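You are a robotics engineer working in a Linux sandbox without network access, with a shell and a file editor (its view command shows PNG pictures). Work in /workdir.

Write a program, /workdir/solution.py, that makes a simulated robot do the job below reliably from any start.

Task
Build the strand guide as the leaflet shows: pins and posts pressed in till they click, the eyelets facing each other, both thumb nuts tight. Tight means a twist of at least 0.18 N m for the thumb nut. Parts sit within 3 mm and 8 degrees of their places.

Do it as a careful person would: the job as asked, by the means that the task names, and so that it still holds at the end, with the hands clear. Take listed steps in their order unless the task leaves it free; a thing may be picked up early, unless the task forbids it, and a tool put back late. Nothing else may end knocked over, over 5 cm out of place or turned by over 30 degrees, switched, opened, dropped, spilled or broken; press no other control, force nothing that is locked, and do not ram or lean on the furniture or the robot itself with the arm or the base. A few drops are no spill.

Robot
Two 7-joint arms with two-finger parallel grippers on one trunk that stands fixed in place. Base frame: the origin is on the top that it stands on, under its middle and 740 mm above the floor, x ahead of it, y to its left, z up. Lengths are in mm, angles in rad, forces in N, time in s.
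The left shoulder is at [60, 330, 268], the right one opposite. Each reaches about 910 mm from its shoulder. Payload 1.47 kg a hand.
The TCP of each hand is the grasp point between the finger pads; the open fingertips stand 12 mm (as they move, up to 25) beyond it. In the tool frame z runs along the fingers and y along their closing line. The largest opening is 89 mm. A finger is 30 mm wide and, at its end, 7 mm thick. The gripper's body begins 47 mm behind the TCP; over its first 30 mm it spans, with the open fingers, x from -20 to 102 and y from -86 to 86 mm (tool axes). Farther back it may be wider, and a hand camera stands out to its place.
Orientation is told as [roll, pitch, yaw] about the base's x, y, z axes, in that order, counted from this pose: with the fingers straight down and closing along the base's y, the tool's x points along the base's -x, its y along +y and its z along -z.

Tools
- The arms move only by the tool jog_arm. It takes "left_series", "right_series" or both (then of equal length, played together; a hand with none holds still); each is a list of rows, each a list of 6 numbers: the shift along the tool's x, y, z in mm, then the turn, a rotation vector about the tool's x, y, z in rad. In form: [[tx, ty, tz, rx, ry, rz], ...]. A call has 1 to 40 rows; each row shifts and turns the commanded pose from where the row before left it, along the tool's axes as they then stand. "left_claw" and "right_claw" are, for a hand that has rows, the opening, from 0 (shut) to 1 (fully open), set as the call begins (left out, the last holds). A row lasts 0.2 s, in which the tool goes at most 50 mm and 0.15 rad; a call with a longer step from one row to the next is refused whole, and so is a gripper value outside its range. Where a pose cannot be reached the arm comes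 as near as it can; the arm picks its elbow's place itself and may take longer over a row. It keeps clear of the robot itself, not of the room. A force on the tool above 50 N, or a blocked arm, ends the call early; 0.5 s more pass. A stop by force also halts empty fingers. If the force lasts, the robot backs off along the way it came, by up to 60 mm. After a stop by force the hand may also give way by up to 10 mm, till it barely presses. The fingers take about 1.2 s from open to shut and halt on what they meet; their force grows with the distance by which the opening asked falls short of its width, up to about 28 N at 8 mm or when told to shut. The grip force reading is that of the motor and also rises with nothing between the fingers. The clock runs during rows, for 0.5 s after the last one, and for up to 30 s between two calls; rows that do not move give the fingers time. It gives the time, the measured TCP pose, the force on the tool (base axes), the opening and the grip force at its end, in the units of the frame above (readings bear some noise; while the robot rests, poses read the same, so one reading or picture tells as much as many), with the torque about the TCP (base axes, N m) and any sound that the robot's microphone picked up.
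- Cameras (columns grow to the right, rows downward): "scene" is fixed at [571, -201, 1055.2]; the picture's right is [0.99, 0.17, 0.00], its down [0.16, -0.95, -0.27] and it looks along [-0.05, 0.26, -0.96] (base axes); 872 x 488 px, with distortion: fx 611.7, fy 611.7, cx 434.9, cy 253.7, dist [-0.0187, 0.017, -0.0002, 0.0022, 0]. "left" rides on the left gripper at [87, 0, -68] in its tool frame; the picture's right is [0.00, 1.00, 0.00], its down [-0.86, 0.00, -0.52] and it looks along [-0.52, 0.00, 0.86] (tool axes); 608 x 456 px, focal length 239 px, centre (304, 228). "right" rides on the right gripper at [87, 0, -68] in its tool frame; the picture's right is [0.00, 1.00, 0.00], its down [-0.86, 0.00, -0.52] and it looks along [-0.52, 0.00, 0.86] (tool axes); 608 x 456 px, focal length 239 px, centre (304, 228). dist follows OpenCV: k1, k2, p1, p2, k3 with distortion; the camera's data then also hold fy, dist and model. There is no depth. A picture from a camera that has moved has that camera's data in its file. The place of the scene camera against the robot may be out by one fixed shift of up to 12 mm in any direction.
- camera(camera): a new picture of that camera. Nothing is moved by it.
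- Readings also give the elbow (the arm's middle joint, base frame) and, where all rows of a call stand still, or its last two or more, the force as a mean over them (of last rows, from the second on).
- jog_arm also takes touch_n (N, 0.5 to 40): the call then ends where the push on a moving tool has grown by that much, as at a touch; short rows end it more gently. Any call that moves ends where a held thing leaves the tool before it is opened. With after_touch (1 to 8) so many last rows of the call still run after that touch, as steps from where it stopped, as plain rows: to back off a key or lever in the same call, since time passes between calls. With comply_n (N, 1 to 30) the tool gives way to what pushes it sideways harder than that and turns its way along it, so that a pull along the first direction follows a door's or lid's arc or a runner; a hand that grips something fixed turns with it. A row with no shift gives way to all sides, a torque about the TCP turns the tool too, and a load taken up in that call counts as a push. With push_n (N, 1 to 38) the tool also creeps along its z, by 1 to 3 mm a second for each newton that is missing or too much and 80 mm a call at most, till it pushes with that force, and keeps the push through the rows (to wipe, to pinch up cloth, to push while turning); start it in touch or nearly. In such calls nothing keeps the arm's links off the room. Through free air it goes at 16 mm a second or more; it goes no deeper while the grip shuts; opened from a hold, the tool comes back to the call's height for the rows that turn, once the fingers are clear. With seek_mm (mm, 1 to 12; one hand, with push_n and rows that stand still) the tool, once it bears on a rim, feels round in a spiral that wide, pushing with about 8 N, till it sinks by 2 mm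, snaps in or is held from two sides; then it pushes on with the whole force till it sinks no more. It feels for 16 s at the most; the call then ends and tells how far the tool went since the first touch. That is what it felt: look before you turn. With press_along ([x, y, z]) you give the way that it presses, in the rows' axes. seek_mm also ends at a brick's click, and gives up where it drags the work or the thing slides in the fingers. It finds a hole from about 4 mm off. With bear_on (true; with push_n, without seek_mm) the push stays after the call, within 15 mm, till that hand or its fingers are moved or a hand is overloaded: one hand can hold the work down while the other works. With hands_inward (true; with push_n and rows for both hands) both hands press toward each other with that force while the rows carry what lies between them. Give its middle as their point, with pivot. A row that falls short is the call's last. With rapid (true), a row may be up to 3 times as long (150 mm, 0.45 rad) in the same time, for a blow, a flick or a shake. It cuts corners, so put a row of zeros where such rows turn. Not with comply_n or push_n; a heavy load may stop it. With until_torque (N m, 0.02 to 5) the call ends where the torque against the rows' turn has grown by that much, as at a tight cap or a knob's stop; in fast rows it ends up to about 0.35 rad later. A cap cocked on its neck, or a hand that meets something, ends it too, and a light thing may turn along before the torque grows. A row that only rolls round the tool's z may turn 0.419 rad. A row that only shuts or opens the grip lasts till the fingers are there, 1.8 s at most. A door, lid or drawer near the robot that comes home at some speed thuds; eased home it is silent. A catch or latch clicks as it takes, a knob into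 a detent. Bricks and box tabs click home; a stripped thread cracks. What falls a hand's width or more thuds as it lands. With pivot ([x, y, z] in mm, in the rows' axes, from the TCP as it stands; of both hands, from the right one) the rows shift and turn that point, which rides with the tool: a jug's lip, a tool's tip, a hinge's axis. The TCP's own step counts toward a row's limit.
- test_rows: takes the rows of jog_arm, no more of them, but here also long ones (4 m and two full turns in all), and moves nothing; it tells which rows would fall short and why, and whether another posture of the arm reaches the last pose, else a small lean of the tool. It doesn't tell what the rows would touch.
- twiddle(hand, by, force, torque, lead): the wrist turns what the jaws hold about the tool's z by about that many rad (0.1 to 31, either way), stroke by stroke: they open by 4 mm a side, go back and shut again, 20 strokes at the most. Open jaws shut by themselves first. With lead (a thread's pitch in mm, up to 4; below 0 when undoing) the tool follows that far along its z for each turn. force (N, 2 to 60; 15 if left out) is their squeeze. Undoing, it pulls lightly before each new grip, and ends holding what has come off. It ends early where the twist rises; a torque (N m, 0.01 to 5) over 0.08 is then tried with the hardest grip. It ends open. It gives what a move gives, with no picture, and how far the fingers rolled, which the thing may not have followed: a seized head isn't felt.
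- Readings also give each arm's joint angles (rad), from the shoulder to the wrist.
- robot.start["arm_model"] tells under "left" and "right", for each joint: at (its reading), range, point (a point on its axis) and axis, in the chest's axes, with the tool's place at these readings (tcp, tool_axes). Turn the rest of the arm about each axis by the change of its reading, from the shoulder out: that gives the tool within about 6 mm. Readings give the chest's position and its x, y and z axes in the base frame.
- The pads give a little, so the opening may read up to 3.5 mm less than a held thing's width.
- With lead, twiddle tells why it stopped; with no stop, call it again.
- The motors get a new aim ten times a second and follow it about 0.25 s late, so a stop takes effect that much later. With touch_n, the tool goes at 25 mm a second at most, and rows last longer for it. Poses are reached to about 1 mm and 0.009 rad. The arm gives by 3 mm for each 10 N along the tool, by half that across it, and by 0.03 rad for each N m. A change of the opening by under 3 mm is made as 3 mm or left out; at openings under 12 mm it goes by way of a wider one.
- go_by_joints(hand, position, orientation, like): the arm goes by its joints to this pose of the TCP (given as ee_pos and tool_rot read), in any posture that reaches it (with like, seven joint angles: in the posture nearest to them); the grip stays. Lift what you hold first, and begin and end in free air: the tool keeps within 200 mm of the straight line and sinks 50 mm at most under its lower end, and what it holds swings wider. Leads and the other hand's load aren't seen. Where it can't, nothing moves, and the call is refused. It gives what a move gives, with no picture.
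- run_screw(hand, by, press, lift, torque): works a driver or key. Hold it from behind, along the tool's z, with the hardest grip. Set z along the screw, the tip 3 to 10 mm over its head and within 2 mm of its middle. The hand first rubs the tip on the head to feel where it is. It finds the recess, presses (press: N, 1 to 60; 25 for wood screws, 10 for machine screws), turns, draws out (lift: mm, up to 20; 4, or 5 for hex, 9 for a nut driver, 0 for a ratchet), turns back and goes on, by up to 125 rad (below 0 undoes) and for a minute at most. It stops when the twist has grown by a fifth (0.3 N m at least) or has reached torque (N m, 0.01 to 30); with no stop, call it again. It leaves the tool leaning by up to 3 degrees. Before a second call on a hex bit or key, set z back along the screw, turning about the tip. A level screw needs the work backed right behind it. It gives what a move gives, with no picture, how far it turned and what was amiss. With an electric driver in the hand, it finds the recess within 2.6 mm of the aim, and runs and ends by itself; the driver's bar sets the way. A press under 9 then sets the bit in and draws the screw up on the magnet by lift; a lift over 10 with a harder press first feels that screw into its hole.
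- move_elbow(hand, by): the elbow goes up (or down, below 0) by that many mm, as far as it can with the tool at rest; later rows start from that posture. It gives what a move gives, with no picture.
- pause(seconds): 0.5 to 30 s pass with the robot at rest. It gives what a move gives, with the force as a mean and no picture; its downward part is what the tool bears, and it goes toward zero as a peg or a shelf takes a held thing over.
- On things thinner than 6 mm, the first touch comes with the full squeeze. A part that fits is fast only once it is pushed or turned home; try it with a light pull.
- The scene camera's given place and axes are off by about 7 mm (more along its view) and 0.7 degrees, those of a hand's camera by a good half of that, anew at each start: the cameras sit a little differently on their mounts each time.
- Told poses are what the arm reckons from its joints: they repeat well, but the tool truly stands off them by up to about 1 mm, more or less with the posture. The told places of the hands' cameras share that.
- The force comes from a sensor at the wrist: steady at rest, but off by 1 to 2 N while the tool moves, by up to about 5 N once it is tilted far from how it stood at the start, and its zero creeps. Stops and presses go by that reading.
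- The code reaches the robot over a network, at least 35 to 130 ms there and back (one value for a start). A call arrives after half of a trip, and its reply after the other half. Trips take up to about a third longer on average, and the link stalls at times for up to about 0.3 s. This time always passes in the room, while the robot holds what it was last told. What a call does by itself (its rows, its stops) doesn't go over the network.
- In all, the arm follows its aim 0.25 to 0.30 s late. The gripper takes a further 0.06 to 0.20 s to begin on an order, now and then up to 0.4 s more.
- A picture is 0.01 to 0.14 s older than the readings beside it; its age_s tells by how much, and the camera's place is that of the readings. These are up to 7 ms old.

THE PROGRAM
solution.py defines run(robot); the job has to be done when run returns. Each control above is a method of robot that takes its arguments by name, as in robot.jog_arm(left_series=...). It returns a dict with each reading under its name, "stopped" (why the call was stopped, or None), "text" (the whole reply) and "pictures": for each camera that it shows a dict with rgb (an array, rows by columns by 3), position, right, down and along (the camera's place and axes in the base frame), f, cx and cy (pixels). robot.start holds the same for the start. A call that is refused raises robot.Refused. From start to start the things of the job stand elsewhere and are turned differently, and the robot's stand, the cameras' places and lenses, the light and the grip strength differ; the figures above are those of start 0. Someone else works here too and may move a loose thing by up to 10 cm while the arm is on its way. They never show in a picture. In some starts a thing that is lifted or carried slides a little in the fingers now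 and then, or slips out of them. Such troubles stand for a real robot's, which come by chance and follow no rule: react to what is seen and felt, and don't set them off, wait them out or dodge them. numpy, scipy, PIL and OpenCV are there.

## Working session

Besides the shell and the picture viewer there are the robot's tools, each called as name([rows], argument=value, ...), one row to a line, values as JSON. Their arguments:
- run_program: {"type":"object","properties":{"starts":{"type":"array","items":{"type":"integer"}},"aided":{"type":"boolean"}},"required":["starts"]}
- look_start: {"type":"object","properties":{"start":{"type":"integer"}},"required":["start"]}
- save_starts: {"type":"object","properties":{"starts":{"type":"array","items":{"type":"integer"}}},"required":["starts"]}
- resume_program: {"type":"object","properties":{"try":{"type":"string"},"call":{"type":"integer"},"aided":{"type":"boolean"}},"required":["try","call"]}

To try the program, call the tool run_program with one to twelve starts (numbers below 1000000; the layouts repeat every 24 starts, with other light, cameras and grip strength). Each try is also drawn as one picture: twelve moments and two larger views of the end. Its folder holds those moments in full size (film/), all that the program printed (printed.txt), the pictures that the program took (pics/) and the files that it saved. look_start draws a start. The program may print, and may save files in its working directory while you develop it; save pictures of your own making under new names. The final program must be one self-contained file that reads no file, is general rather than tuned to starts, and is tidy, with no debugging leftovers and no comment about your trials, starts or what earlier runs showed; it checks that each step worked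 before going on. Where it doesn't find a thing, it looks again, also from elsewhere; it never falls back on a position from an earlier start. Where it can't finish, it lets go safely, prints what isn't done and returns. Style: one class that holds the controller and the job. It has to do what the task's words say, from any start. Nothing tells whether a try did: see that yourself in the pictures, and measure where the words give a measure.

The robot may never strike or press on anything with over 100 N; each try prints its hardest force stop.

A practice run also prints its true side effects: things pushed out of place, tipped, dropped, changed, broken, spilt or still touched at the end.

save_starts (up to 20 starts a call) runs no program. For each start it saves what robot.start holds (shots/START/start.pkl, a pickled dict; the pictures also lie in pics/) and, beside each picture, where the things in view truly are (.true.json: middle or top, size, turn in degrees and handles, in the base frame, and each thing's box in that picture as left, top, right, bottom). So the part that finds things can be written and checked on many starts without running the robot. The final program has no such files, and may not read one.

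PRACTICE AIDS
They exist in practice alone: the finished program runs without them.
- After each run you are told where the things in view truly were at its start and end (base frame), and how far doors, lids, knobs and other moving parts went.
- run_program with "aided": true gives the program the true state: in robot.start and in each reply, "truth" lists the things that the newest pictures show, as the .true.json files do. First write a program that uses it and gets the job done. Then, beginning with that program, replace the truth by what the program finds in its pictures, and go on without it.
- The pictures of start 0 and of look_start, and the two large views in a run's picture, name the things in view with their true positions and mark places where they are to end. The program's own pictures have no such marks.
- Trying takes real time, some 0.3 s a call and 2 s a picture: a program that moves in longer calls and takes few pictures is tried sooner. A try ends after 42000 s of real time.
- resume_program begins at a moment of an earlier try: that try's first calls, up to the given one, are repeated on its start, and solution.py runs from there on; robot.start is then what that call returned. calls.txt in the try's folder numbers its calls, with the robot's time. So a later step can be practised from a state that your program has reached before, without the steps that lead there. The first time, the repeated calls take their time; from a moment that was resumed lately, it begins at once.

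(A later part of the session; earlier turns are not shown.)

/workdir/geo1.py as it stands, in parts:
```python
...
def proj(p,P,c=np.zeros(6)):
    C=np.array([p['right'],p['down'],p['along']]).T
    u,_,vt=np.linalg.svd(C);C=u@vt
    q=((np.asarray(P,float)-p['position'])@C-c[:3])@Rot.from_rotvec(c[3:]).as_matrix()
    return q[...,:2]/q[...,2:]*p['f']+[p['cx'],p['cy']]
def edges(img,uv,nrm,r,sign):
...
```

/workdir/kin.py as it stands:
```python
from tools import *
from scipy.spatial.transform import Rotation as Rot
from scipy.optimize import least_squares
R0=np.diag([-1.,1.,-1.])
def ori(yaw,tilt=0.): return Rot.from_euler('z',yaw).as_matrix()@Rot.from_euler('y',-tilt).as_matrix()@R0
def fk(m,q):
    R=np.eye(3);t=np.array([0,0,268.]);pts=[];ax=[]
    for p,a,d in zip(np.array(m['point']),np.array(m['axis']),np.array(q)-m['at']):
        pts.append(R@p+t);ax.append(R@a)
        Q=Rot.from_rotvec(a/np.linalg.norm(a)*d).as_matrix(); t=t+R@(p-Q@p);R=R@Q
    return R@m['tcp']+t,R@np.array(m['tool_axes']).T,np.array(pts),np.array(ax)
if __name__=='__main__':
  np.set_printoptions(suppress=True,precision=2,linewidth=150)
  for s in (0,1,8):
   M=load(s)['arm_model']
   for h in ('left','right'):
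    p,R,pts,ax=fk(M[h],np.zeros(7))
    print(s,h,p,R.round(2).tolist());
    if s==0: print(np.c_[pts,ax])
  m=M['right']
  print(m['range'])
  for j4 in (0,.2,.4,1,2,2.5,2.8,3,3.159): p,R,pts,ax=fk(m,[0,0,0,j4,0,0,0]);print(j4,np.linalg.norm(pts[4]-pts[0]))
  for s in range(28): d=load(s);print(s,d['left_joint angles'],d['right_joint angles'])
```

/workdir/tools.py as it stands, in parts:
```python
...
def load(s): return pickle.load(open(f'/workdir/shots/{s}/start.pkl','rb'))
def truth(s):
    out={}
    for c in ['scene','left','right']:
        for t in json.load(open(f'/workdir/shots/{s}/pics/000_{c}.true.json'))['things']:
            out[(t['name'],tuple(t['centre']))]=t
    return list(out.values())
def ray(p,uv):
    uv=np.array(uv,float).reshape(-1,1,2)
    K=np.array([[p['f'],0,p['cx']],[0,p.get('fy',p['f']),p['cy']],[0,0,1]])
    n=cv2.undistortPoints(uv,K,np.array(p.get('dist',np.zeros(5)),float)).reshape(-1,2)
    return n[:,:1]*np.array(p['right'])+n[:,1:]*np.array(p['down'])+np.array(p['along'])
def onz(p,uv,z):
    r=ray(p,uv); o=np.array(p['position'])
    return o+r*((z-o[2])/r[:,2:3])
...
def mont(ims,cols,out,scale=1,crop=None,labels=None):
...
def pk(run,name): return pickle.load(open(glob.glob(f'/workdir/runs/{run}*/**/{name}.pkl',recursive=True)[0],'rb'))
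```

View /workdir/tmp/a.png

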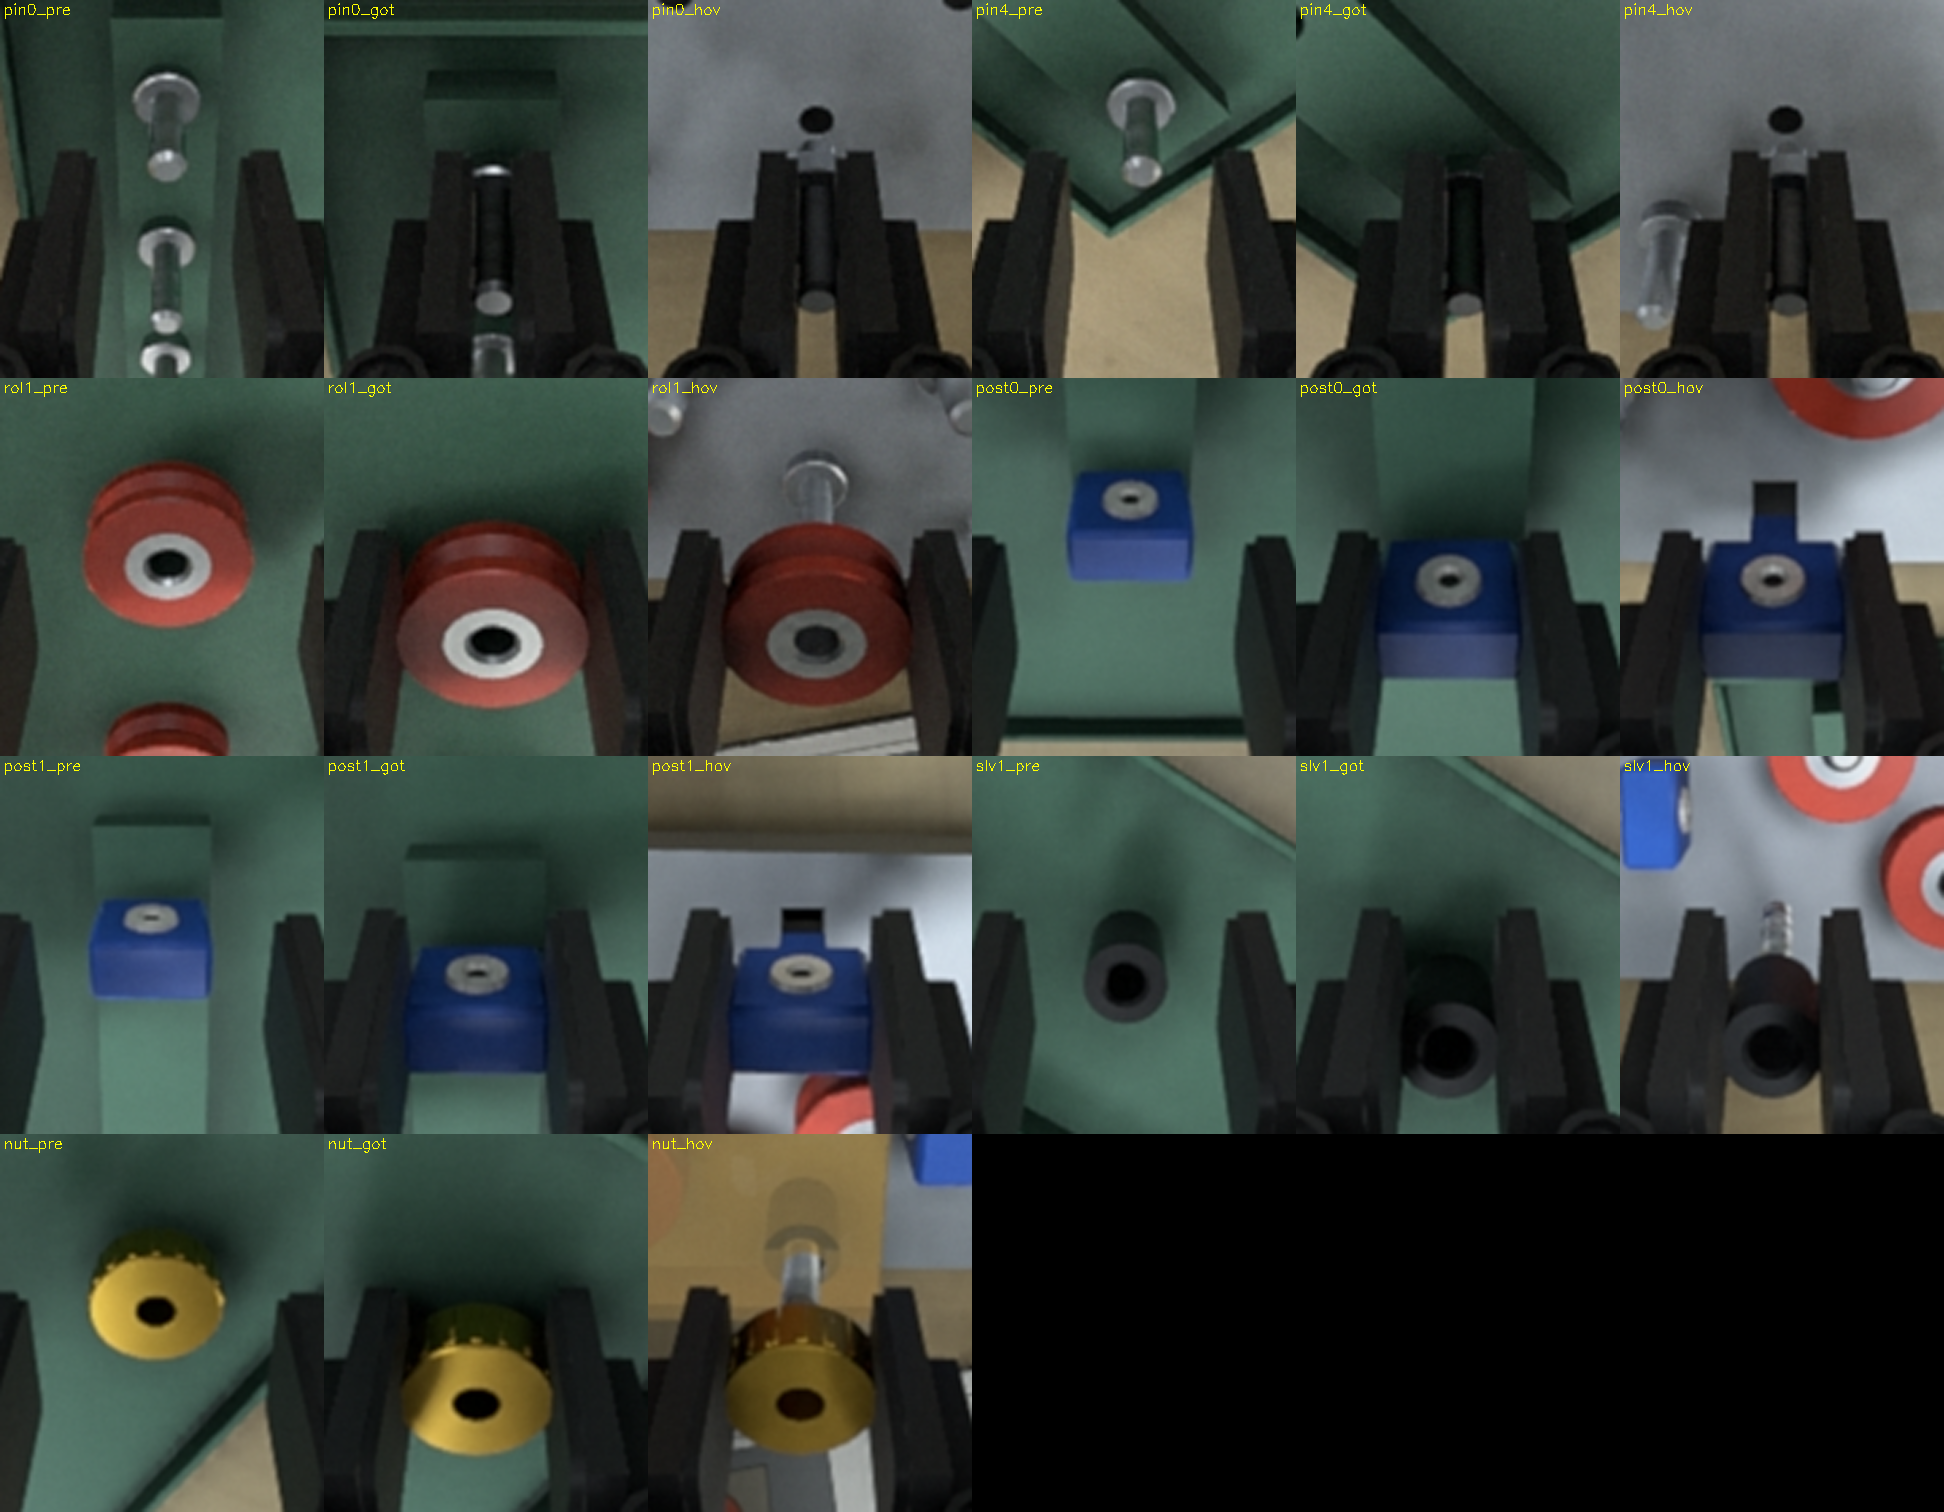

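```bash
cd /workdir; cat > tmp/v.py <<'E'
import sys; sys.path.insert(0,'/workdir')
from kin import *
np.set_printoptions(suppress=True,precision=2,linewidth=150)
m=load(0)['arm_model']['right'];print(np.array(m['range']).T)
def ik(p,R):
        lo,hi=np.array(m['range']).T;sg=m['axis'][0][2]
        v=np.array(p[:2])-m['point'][0][:2];az=np.arctan2(v[1],v[0])
        rel=(np.arctan2(R[1,1],R[0,1])-np.pi/2-az)%(2*np.pi)
        seed=np.array([az,0.1,0,2.5,0,1.0,np.pi-rel]);seed[::2]*=sg
        def f(q):
            a,b,_,_=fk(m,q);return np.r_[(a-p),300*Rot.from_matrix(b@R.T).as_rotvec(),(q-seed)*[.3,.3,3,.3,.3,.3,.3]]
        r=least_squares(f,np.clip(seed,lo+.1,hi-.1),bounds=(lo+.05,hi-.05));return r.x,np.linalg.norm(r.fun[:6])
d=np.radians
for r in (280,240,200,160):
  for t in (0,15,25,35):
    for z in (35,130):
      q,e=ik(np.array([60+r,-330,z]),ori(d(20),d(-t)));_,_,pts,ax=fk(m,q)
      print(r,t,z,q,round(e,1),'wrist',pts[4]-pts[0])
for s in range(24):
    T=truth(s);print(s,[sorted(int(np.hypot(t['centre'][0]-60,t['centre'][1]+330)) for t in T if n in t['name']) for n in ('pin','roller','base')])
E
python tmp/v.py; grep -h "short\|keeps\|reach" runs/00[4-9]*/printed.txt | cut -c1-250 | head -8
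```

```text
[[-3.05 -2.02 -3.05 -0.05 -3.05 -1.66 -3.05]
 [ 3.05  2.06  3.05  3.16  3.05  3.11  3.05]]
280 0 35 [-0.   -0.19 -0.    2.92 -0.    0.41  2.79] 0.0 wrist [203.97  -0.08  13.86]
280 0 130 [-0.   -0.53 -0.    2.83 -0.    0.84  2.79] 0.0 wrist [203.97  -0.07 108.86]
280 15 35 [ 0.04 -0.03  0.    2.7  -0.12  0.73  2.93] 0.0 wrist [267.17  11.87  24.71]
280 15 130 [ 0.05 -0.3   0.    2.62 -0.08  1.08  2.9 ] 0.0 wrist [266.79  14.69 119.54]
280 25 35 [ 0.08  0.09  0.    2.55 -0.14  0.92  2.98] 0.0 wrist [309.96  23.81  22.45]
280 25 130 [ 0.09 -0.15  0.    2.48 -0.12  1.23  2.94] 0.0 wrist [309.41  26.75 117.22]
280 35 35 [ 0.13  0.23 -0.02  2.4  -0.15  1.11  3.  ] 0.0 wrist [351.54  37.04  12.42]
280 35 130 [ 0.11  0.01  0.    2.34 -0.14  1.39  2.97] 0.0 wrist [350.98  39.5  107.2 ]
240 0 35 [-0.   -0.34 -0.    3.06 -0.    0.43  2.79] 0.0 wrist [163.97  -0.08  13.86]
240 0 130 [-0.   -0.73 -0.    2.95 -0.    0.92  2.79] 0.0 wrist [163.97  -0.07 108.86]
240 15 35 [ 0.05 -0.16  0.    2.84 -0.12  0.71  2.94] 0.0 wrist [227.24  11.41  24.73]
240 15 130 [ 0.06 -0.46  0.    2.74 -0.08  1.11  2.9 ] 0.0 wrist [226.83  14.4  119.56]
240 25 35 [ 0.08 -0.01  0.    2.69 -0.14  0.89  2.99] 0.0 wrist [270.13  23.05  22.5 ]
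240 25 130 [ 0.1  -0.28  0.    2.61 -0.11  1.24  2.95] 0.0 wrist [269.51  26.21 117.27]
240 35 35 [ 0.26  0.13 -0.14  2.54 -0.13  1.07  3.  ] 0.0 wrist [311.55  36.99  12.42]
240 35 130 [ 0.12 -0.12  0.    2.48 -0.13  1.38  2.98] 0.0 wrist [311.14  38.74 107.27]
200 0 35 [ 0.26 -0.48 -0.41  3.11 -0.36  0.54  3.  ] 16.1 wrist [146.32 -18.75  17.66]
200 0 130 [-0.   -0.97 -0.    3.05 -0.    1.06  2.79] 0.0 wrist [123.97  -0.07 108.86]
200 15 35 [ 0.06 -0.3   0.    2.97 -0.11  0.72  2.95] 0.0 wrist [187.29  11.1   24.75]
200 15 130 [ 0.07 -0.63  0.    2.86 -0.08  1.17  2.91] 0.0 wrist [186.87  14.07 119.58]
200 25 35 [ 0.1  -0.13  0.    2.83 -0.14  0.88  3.  ] 0.0 wrist [230.28  22.36  22.54]
200 25 130 [ 0.11 -0.44  0.    2.74 -0.1   1.27  2.96] 0.0 wrist [229.61  25.65 117.31]
200 35 35 [ 0.88  0.04 -0.75  2.68 -0.11  1.03  3.  ] 0.8 wrist [272.21  36.55  12.04]
200 35 130 [ 0.14 -0.25  0.    2.61 -0.12  1.38  2.99] 0.0 wrist [271.31  37.98 107.34]
160 0 35 [ 0.31 -0.56 -0.51  3.11 -0.42  0.68  3.  ] 45.7 wrist [143.83 -27.05  25.6 ]
160 0 130 [ 0.22 -1.25 -0.27  3.11 -0.26  1.3   3.  ] 7.5 wrist [ 93.03 -17.07 114.58]
160 15 35 [ 0.07 -0.48  0.    3.1  -0.1   0.77  2.95] 0.0 wrist [147.31  10.94  24.76]
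160 15 130 [ 0.09 -0.85  0.    2.97 -0.07  1.27  2.91] 0.0 wrist [146.93  13.6  119.61]
160 25 35 [ 0.1  -0.27  0.02  2.96 -0.12  0.88  3.  ] 0.0 wrist [190.35  22.05  22.56]
160 25 130 [ 0.13 -0.61  0.    2.85 -0.09  1.33  2.96] 0.0 wrist [189.73  24.98 117.36]
160 35 35 [-0.32 -0.09  0.48  2.82 -0.09  1.01  3.  ] 0.3 wrist [231.46  36.8   12.55]
160 35 130 [ 0.16 -0.4   0.    2.74 -0.11  1.4   3.  ] 0.0 wrist [231.51  37.15 107.41]
0 [[186, 233, 281, 330, 379], [213, 233, 288, 312, 364, 902], [586]]
1 [[203, 249, 297, 345, 394], [220, 245, 296, 324, 373, 893], [605]]
2 [[187, 232, 278, 325, 374], [195, 222, 271, 302, 350, 903], [606]]
3 [[193, 242, 291, 341, 391], [247, 255, 317, 334, 392, 901], [610]]
4 [[160, 199, 242, 288, 334], [145, 176, 221, 255, 300, 863], [534]]
5 [[202, 248, 296, 343, 392], [213, 240, 290, 321, 368, 902], [598]]
6 [[148, 190, 236, 282, 330], [156, 178, 230, 258, 307, 835], [529]]
7 [[213, 255, 300, 347, 393], [199, 237, 278, 316, 357, 898], [598]]
8 [[365, 366, 375, 390, 410], [457, 472, 529, 537, 556, 651], [430]]
9 [[174, 224, 272, 323, 372], [224, 233, 295, 312, 369, 906], [577]]
10 [[175, 216, 260, 306, 353], [162, 196, 239, 275, 318, 843], [530]]
11 [[187, 235, 284, 333, 382], [221, 239, 295, 318, 371, 908], [600]]
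12 [[196, 242, 289, 338, 386], [211, 236, 287, 316, 365, 921], [611]]
13 [[194, 240, 287, 336, 385], [214, 236, 289, 316, 367, 907], [625]]
14 [[199, 244, 292, 340, 388], [213, 238, 289, 318, 366, 916], [579]]
15 [[386, 394, 410, 429, 454], [485, 508, 552, 567, 592, 834], [562]]
16 [[188, 234, 282, 331, 379], [211, 232, 285, 311, 362, 933], [610]]
17 [[196, 240, 287, 334, 383], [204, 232, 280, 311, 358, 897], [589]]
18 [[167, 209, 254, 300, 347], [163, 192, 239, 272, 317, 866], [574]]
19 [[365, 382, 404, 430, 461], [470, 502, 530, 553, 587, 824], [573]]
20 [[197, 241, 288, 335, 383], [201, 231, 279, 311, 357, 918], [590]]
21 [[159, 202, 247, 293, 342], [164, 188, 239, 268, 316, 854], [533]]
22 [[185, 232, 281, 330, 379], [218, 235, 292, 315, 368, 911], [585]]
23 [[170, 219, 269, 319, 369], [237, 238, 304, 316, 377, 893], [591]]
{'stopped': None, 'text': 'left hand would fall short: row 1 (row 1: joint 7 at its end (1 is at the shoulder); short by 0.0 mm and 2.618 rad; another posture of the arm reaches the last pose)', 'left hand would fall short': 'row 1 (row 1: joint 7 at
```

```bash
cd /workdir; cat > tmp/v.py <<'E'
import sys; sys.path.insert(0,'/workdir')
from geo1 import *
I=[]
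for r,n,w,c in (('013','leaf4',88.8,[-.787,-1.847,-2.479,-.001,-.0015,.0007]),('011','rol1_pre',52,[-.787,-1.847,-2.479,-.001,-.0015,.0007]),('011','pin4_pre',26,[-.787,-1.847,-2.479,-.001,-.0015,.0007])):
    p,t,R=pk(r,n);s=6
    for sg in (-1,1):
        X,Z=np.meshgrid(np.arange(-45,45,1/s),np.arange(-50,40,1/s))
        P=np.stack([X,0*X+sg*w/2,Z],-1)@R.T+t
        uv=proj(p,P,np.array(c)).astype(np.float32)
        im=cv2.remap(((p['rgb']/255.)**.5*255).astype(np.uint8),uv[...,0],uv[...,1],cv2.INTER_CUBIC)
        for x in range(-40,45,10): im[::6,int((x+45)*s)]=(255,0,0) if x else (0,0,255)
        for z in range(-40,40,10): im[int((z+50)*s),::6]=(255,0,0) if z else (0,0,255)
        I.append(im)
mont(I[::2]+I[1::2],3,'tmp/a.png')
E
python tmp/v.py
```

```text
(no output)
```

View /workdir/tmp/a.png

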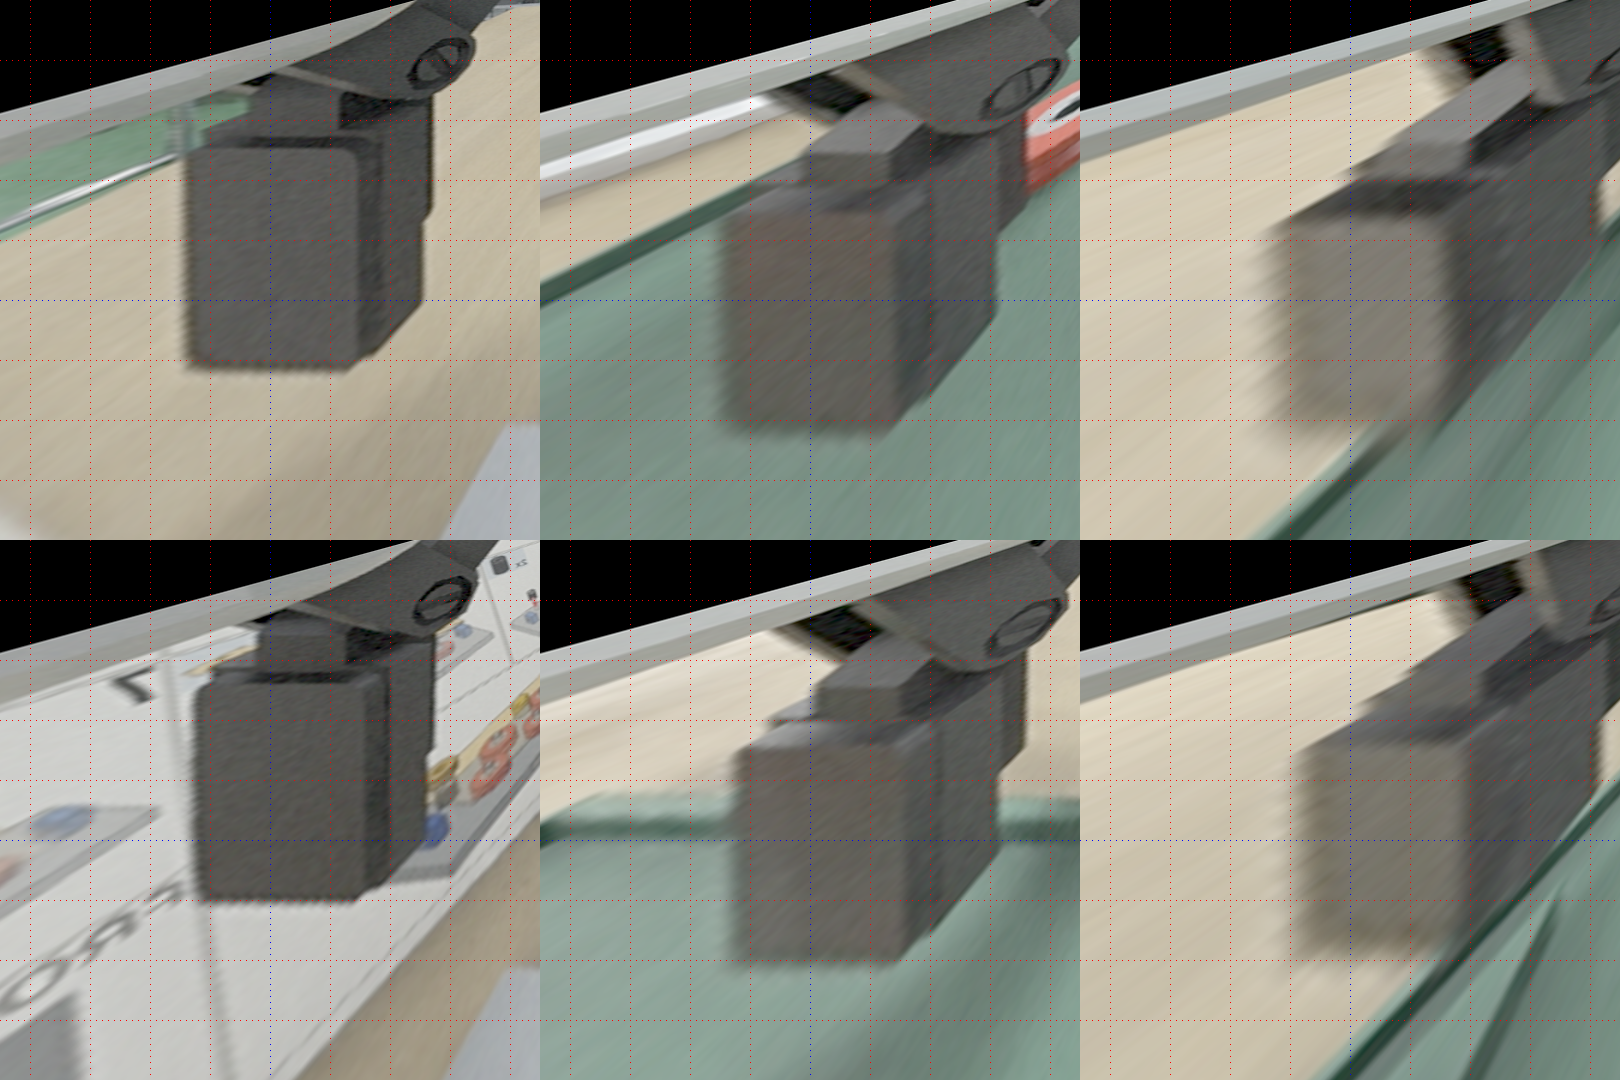

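```bash
cd /workdir; cat > tmp/v.py <<'E'
import sys; sys.path.insert(0,'/workdir')
from kin import *
from geo1 import proj,edges
np.set_printoptions(suppress=True,precision=2,linewidth=150)
X=pickle.load(open('tmp/leaf.pkl','rb'))
def sheet(a,b): return np.stack([a,b*.5,4.3+b*.866],-1)
t=np.linspace(0,1,20)
P=np.r_[sheet(-200+400*t,0*t),sheet(0*t-210,t*280),sheet(0*t+210,t*280)]
N=np.r_[[(0,-.5,-.866)]*20,[(-1,0,0)]*20,[(1,0,0)]*20]
for s in (0,11,18):
    V=[pickle.load(open(f'runs/014_start{s}/leaf{k}.pkl','rb'))[0] for k in (0,1)]
    x=X[s]
    def W(x,P): return P@Rot.from_euler('z',x[2]).as_matrix().T+[x[0],x[1],0]
    for r in (10,6,3,2):
        obs=[]
        for p in V:
            uv=proj(p,W(x,P));n=proj(p,W(x,P+N*.1))-uv;n/=np.linalg.norm(n,axis=1)[:,None]
            q,g=edges(p['rgb'][...,2].astype(float),uv,n,r,-1);obs.append((q,n,g>8))
        f=least_squares(lambda x:np.concatenate([((proj(p,W(x,P))-o[0])*o[1]).sum(1)[o[2]] for p,o in zip(V,obs)]),x,loss='cauchy',f_scale=1.5);x=f.x
    C=W(x,sheet(np.array([-210,210.]),np.array([300,300.])));R=Rot.from_euler('z',x[2]).as_matrix()
    print(s,X[s],x,np.median(abs(f.fun)).round(2),((np.array([60,330,0])-C[0])@R)[1].round(),C)
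m=load(18)['arm_model']['left']
E=C[0]+(C[1]-C[0])*np.linspace(0,1,8)[:,None]
for q in [[2.927, -1.178, -2.7, 0.428, -0.328, 0.469, 0.098],[2.925, -1.126, -2.393, 0.454, -0.255, 0.457, 0.084],[2.662, -1.255, -2.559, 0.457, -0.045, 0.45, 0.016]]:
    _,_,pts,ax=fk(m,q);a=pts[0];u=(pts[2]-a)/293;L=np.c_[(E-a)@u,(E-a)@ax[1],(E-a)@np.cross(ax[1],u)]
    e=pts[3];L2=np.c_[(E-e)@u,(E-e)@ax[3],(E-e)@np.cross(ax[3],u)]
    print(q[:3],e);print(np.c_[L,L2][3:].round())
E
python tmp/v.py
```

```text
0 [301.   157.75   0.91] [288.89 154.34   0.91] 0.12 139.0 [[ 41.74  80.09 264.1 ]
 [298.81 412.22 264.1 ]]
11 [400.   299.     0.78] [418.9  292.74   0.8 ] 0.9 133.0 [[164.84 247.45 264.1 ]
 [458.46 547.76 264.1 ]]
18 [318.25 250.75   0.79] [344.86 237.15   0.79] 0.66 117.0 [[ 90.42 193.97 264.1 ]
 [386.53 491.83 264.1 ]]
[2.927, -1.178, -2.7] [346.97 369.64 336.38]
[[ 139.   42.  -62. -154.  -11.   21.]
 [ 185.    9.  -81. -108.   26.   25.]
 [ 232.  -23. -100.  -61.   64.   28.]
 [ 279.  -56. -120.  -14.  102.   32.]
 [ 325.  -89. -139.   32.  139.   35.]]
[2.925, -1.126, -2.393] [342.11 355.55 359.41]
[[ 135.   42.  -69. -158.   16.   27.]
 [ 181.   10.  -91. -112.   55.   20.]
 [ 226.  -23. -112.  -67.   93.   14.]
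 [ 272.  -55. -134.  -21.  132.    8.]
 [ 318.  -88. -156.   25.  170.    2.]]
[2.662, -1.255, -2.559] [332.45 439.21 317.4 ]
[[ 128.   80.  -46. -165.  -42.   30.]
 [ 182.   62.  -64. -111.  -17.   35.]
 [ 236.   44.  -81.  -57.    8.   39.]
 [ 291.   25.  -99.   -2.   33.   44.]
 [ 345.    7. -117.   52.   58.   49.]]
```

```bash
cd /workdir; for r in runs/011_start0 runs/012_start0 runs/013_start0 runs/014_start0 runs/014_start18 runs/014_start11 runs/015_start18; do echo $r $(ls -l --time-style=full-iso -tr $r/*.pkl | sed -n '1p;$p' | awk '{print $7}') $(stat -c %y $r/solution.py $r/printed.txt $r/film.png| cut -c12-19); done; du -sh runs; df -h /workdir | tail -1; python - <<'E'
import pickle
d=pickle.load(open('shots/0/start.pkl','rb'));print(d.keys());p=d['pictures']['left'];print({k:v for k,v in p.items() if k!='rgb'})
E
```

```text
runs/011_start0 09:34:12.919874557 09:43:56.491755684 09:34:04 09:43:55 00:00:00
runs/012_start0 10:10:32.667230264 10:18:37.759831753 09:59:49 10:18:37 00:00:00
runs/013_start0 10:21:50.779838807 10:23:43.451559759 10:21:43 10:23:42 00:00:00
runs/014_start0 10:26:26.805672843 10:26:53.222708818 10:26:18 10:26:54 00:00:00
runs/014_start18 10:26:28.720614338 10:26:54.178402501 10:26:17 10:26:56 00:00:00
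runs/014_start11 10:26:27.608588175 10:26:53.949954705 10:26:17 10:26:55 00:00:00
runs/015_start18 10:27:58.216990664 10:28:09.768171176 10:27:46 10:29:24 00:00:00
317M	runs
/dev/vda        252G  1.8G   80G   3% /
dict_keys(['stopped', 'text', 'time_s', 'left_ee_pos', 'left_tool_rot', 'left_ft_force', 'left_torque', 'left_gripper_width', 'left_finger_force', 'left_joint angles', 'left_elbow', 'right_ee_pos', 'right_tool_rot', 'right_ft_force', 'right_torque', 'right_gripper_width', 'right_finger_force', 'right_joint angles', 'right_elbow', 'chest position', 'chest axes', 'pictures', 'arm_model'])
{'position': array([296.2, 260.4, 410.8]), 'right': array([ 7.e-04,  1.e+00, -4.e-04]), 'down': array([ 8.560e-01, -4.000e-04,  5.171e-01]), 'along': array([ 5.171e-01, -7.000e-04, -8.560e-01]), 'f': 239.0, 'cx': 304.0, 'cy': 228.0, 'age_s': 0.036}
```

```bash
cd /workdir; cat > tmp/v.py <<'E'
import sys; sys.path.insert(0,'/workdir')
from tools import *
from geo1 import proj
from scipy.spatial.transform import Rotation as Rot
np.set_printoptions(suppress=True,precision=2,linewidth=150)
def pr(p,P):
    q=(P-p['position'])@np.array([p['right'],p['down'],p['along']]).T
    n=q[...,:2]/q[...,2:];k=p.get('dist',np.zeros(5));r2=(n**2).sum(-1,keepdims=True)
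    return n*(1+k[0]*r2+k[1]*r2**2)*[p['f'],p.get('fy',p['f'])]+[p['cx'],p['cy']]
I=[]
for s in range(0,28):
    I.append(load(s)['pictures']['left']['rgb'])
mont(I,7,'tmp/a.png',scale=.45,labels=[str(i) for i in range(28)])
E
python tmp/v.py
```

```text
(no output)
```

View /workdir/tmp/a.png

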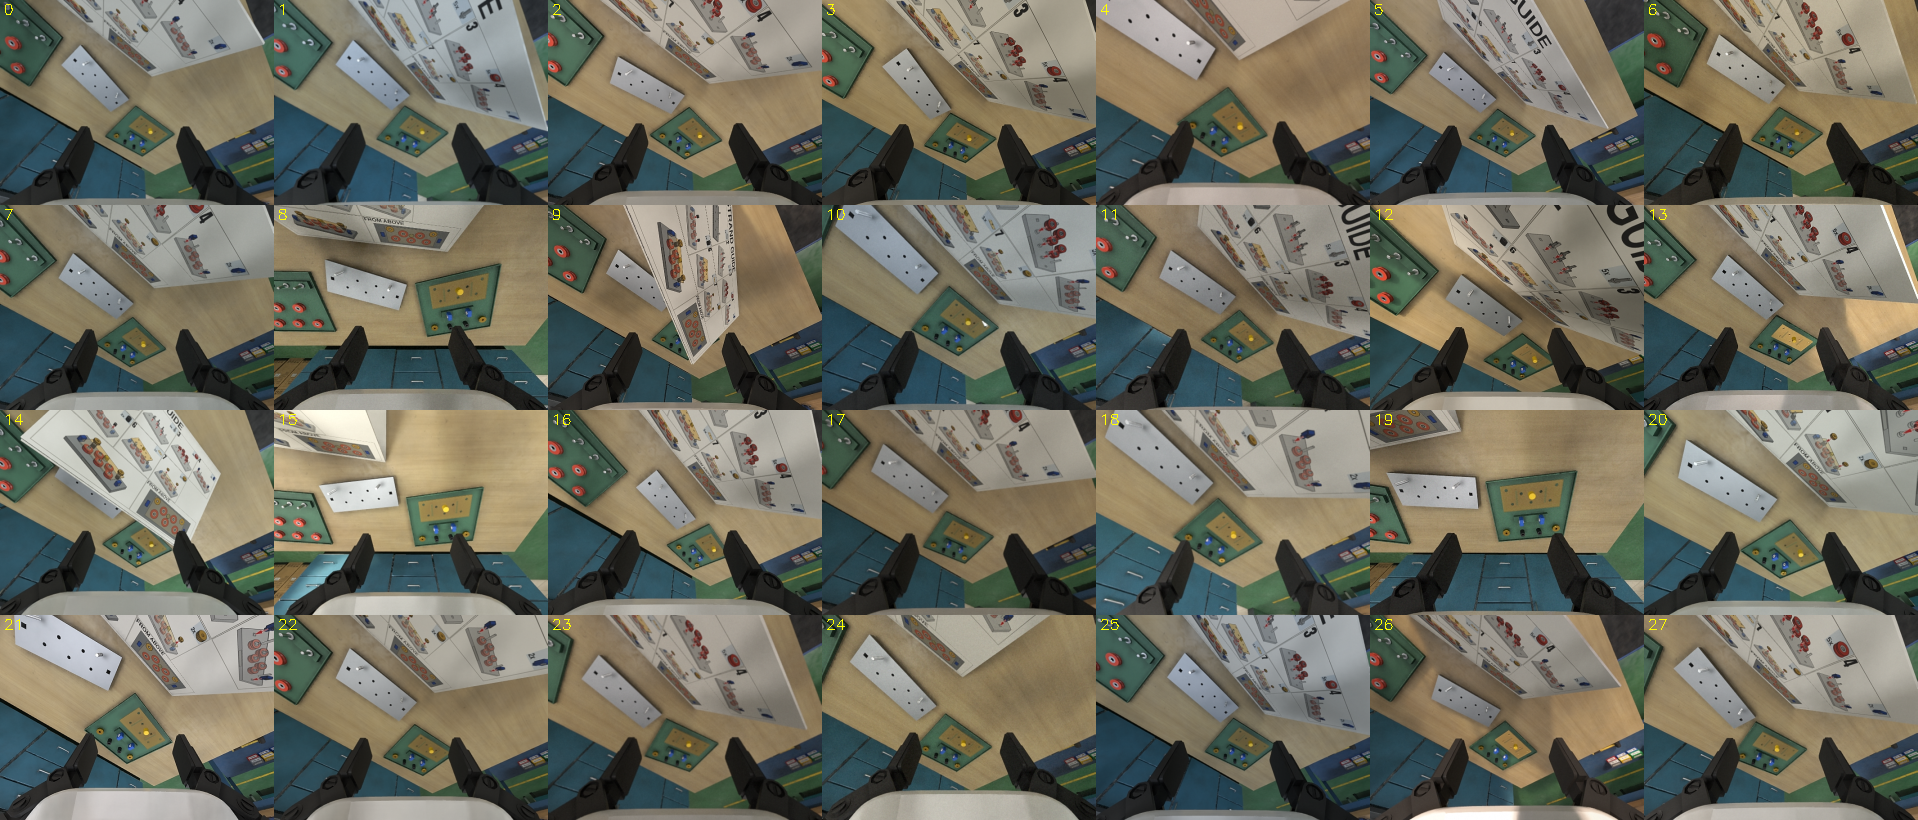

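```bash
cd /workdir; cat > tmp/v.py <<'E'
import sys; sys.path.insert(0,'/workdir')
from tools import *
I=[]
for s in (9,14):
    d=load(s);I+=[d['pictures']['scene']['rgb'],d['pictures']['left']['rgb']];print(d['pictures']['scene']['position'],d['left_ee_pos'],d['right_ee_pos'])
mont(I,2,'tmp/a.png')
E
python tmp/v.py
```

```text
[ 360.6  308.4 1185.7] [365.3, 285.3, 352.0] [450.5, -106.9, 272.1]
[ 225.2  458.1 1490.3] [370.9, 275.8, 320.3] [389.7, -38.6, 286.0]
```

View /workdir/tmp/a.png

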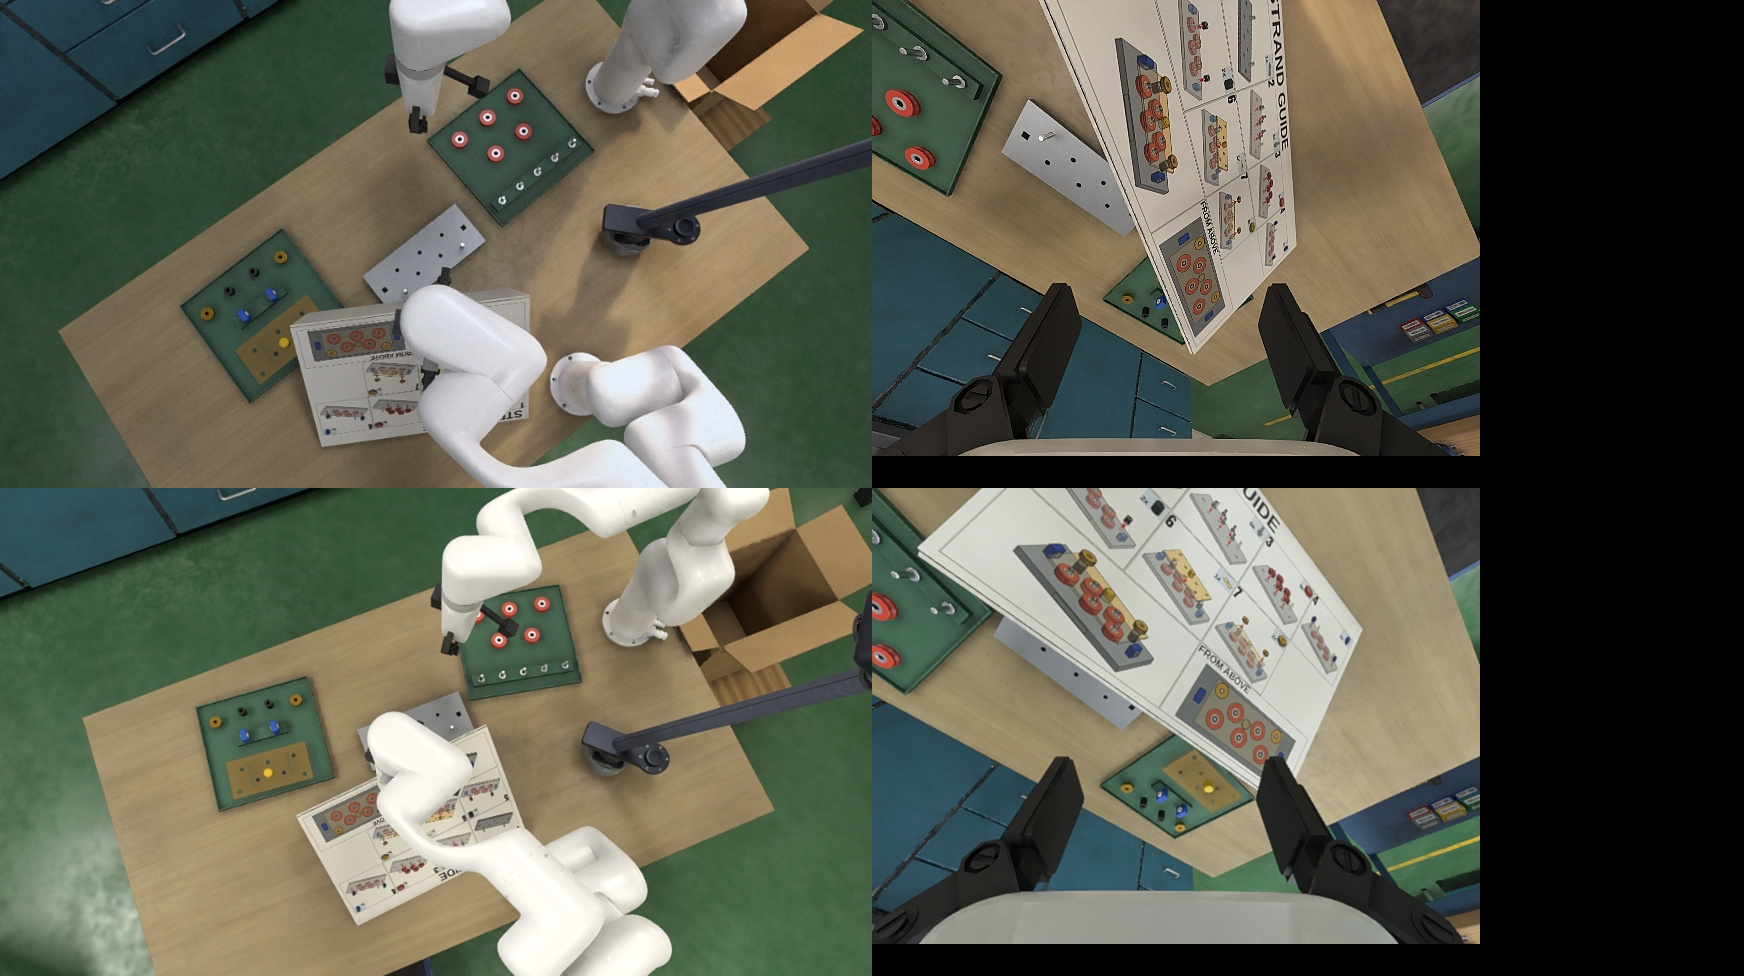

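```bash
cd /workdir; cat > tmp/v.py <<'E'
import sys; sys.path.insert(0,'/workdir')
from tools import *
np.set_printoptions(suppress=True,precision=1,linewidth=150)
def tri(L):
    A=np.zeros((3,3));B=np.zeros(3)
    for p,uv in L:
        r=ray(p,uv)[0];r/=np.linalg.norm(r);M=np.eye(3)-np.outer(r,r);A+=M;B+=M@np.array(p['position'])
    return np.linalg.solve(A,B)
P=load(9)['pictures'];a,b=P['scene'],P['left']
print(tri([(a,(291,325)),(b,(320,352))]),tri([(a,(322,446)),(b,(425,243))]))
print(onz(a,[(291,325),(529,295)],265),onz(a,[(322,446),(529,420),(305,311),(520,288)],0))
P=load(14)['pictures'];a,b=P['scene'],P['left']
print(tri([(a,(487,727-488)),(b,(46,550-488))]),tri([(a,(358,925-488)),(b,(490,628-488))]))
print(onz(a,[(487,727-488),(296,817-488)],265),onz(a,[(358,925-488)],0))
mont([load(s)['pictures'][c]['rgb'] for s,c in ((9,'right'),(14,'right'),(8,'scene'),(10,'scene'))],2,'tmp/a.png')
E
python tmp/v.py
```

```text
[608.9 309.4 218.8] [553.1 532.8  21.8]
[[597.  310.  265. ]
 [222.4 200.6 265. ]] [[555.3 538.9   0. ]
 [149.2 421.9   0. ]
 [641.7 277.1   0. ]
 [203.2 157.9   0. ]]
[269.8  89.5 179.7] [360.6 566.6  -5.1]
[[264.4 113.9 265. ]
 [525.8 416.3 265. ]] [[361.9 566.    0. ]]
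```

View /workdir/tmp/a.png

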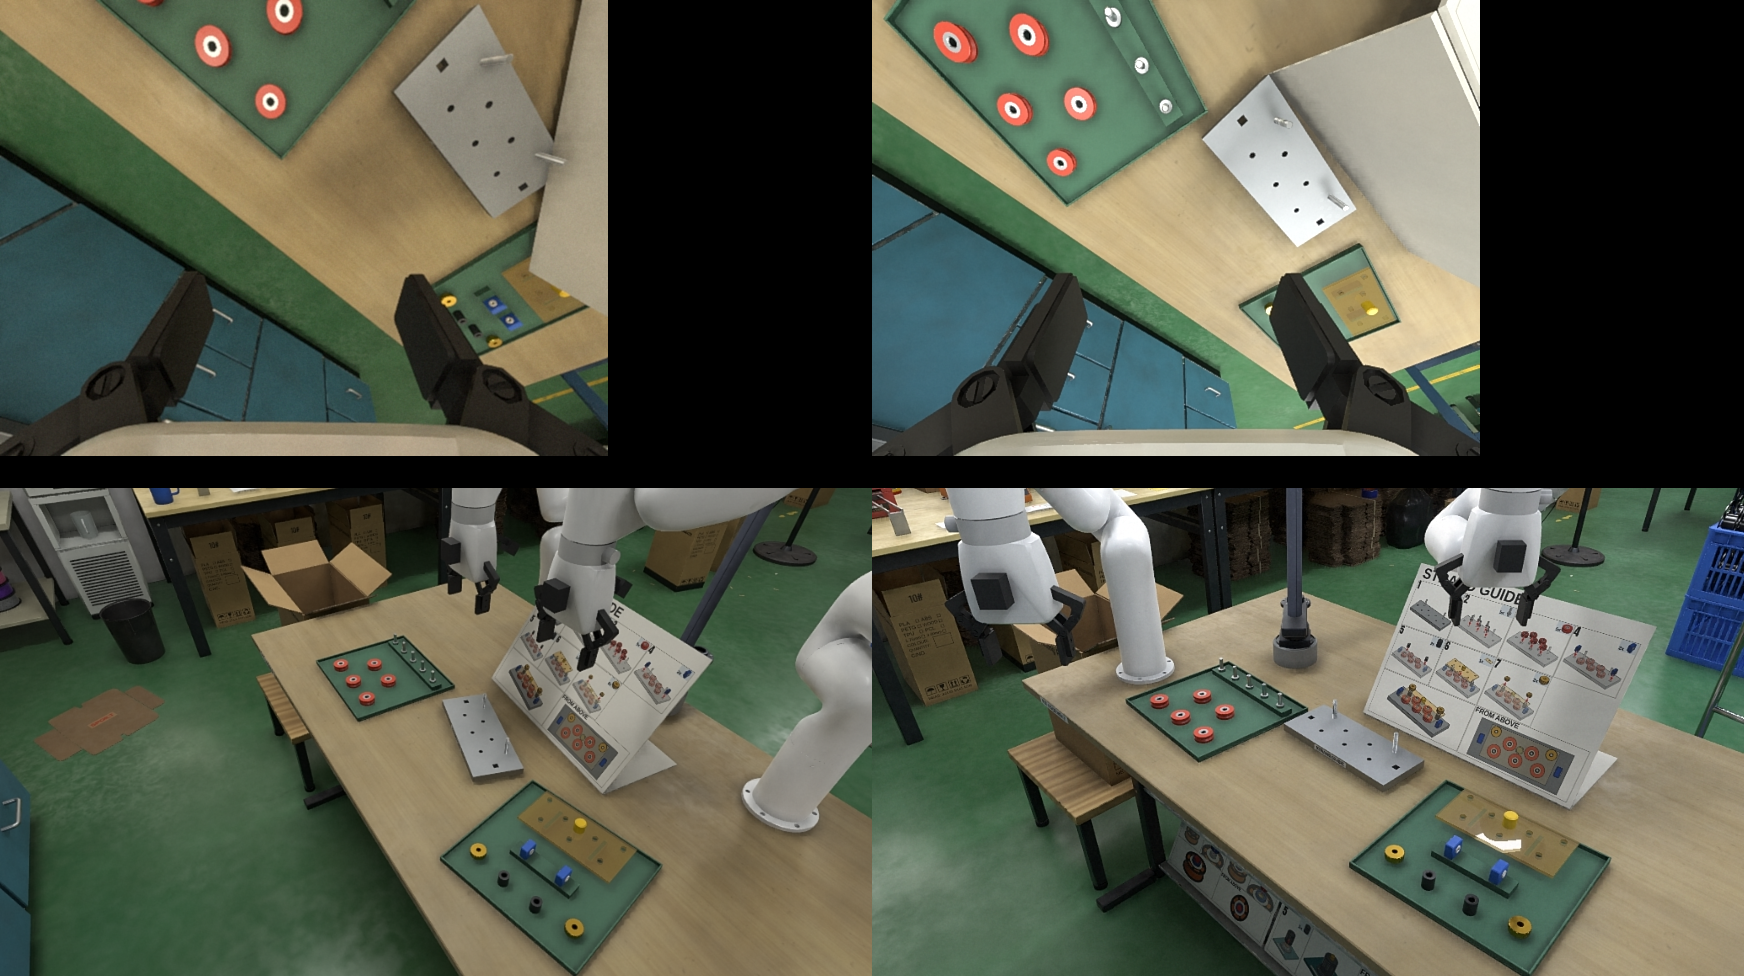

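save_starts(starts=[28,29,30,31,32,33,34,35,36,37,38,39,40,41,42,43,44,45,57,62])

```text
shots/28: start.pkl, pics/000_scene.true.json, pics/000_right.true.json, pics/000_left.true.json
shots/29: start.pkl, pics/000_scene.true.json, pics/000_right.true.json, pics/000_left.true.json
shots/30: start.pkl, pics/000_scene.true.json, pics/000_right.true.json, pics/000_left.true.json
shots/31: start.pkl, pics/000_scene.true.json, pics/000_right.true.json, pics/000_left.true.json
shots/32: start.pkl, pics/000_scene.true.json, pics/000_right.true.json, pics/000_left.true.json
shots/33: start.pkl, pics/000_scene.true.json, pics/000_right.true.json, pics/000_left.true.json
shots/34: start.pkl, pics/000_scene.true.json, pics/000_right.true.json, pics/000_left.true.json
shots/35: start.pkl, pics/000_scene.true.json, pics/000_right.true.json, pics/000_left.true.json
shots/36: start.pkl, pics/000_scene.true.json, pics/000_right.true.json, pics/000_left.true.json
shots/37: start.pkl, pics/000_scene.true.json, pics/000_right.true.json, pics/000_left.true.json
shots/38: start.pkl, pics/000_scene.true.json, pics/000_right.true.json, pics/000_left.true.json
shots/39: start.pkl, pics/000_scene.true.json, pics/000_right.true.json, pics/000_left.true.json
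shots/40: start.pkl, pics/000_scene.true.json, pics/000_right.true.json, pics/000_left.true.json
shots/41: start.pkl, pics/000_scene.true.json, pics/000_right.true.json, pics/000_left.true.json
shots/42: start.pkl, pics/000_scene.true.json, pics/000_right.true.json, pics/000_left.true.json
shots/43: start.pkl, pics/000_scene.true.json, pics/000_right.true.json, pics/000_left.true.json
shots/44: start.pkl, pics/000_scene.true.json, pics/000_right.true.json, pics/000_left.true.json
shots/45: start.pkl, pics/000_scene.true.json, pics/000_right.true.json, pics/000_left.true.json
shots/57: start.pkl, pics/000_scene.true.json, pics/000_right.true.json, pics/000_left.true.json
shots/62: start.pkl, pics/000_scene.true.json, pics/000_right.true.json, pics/000_left.true.json
```

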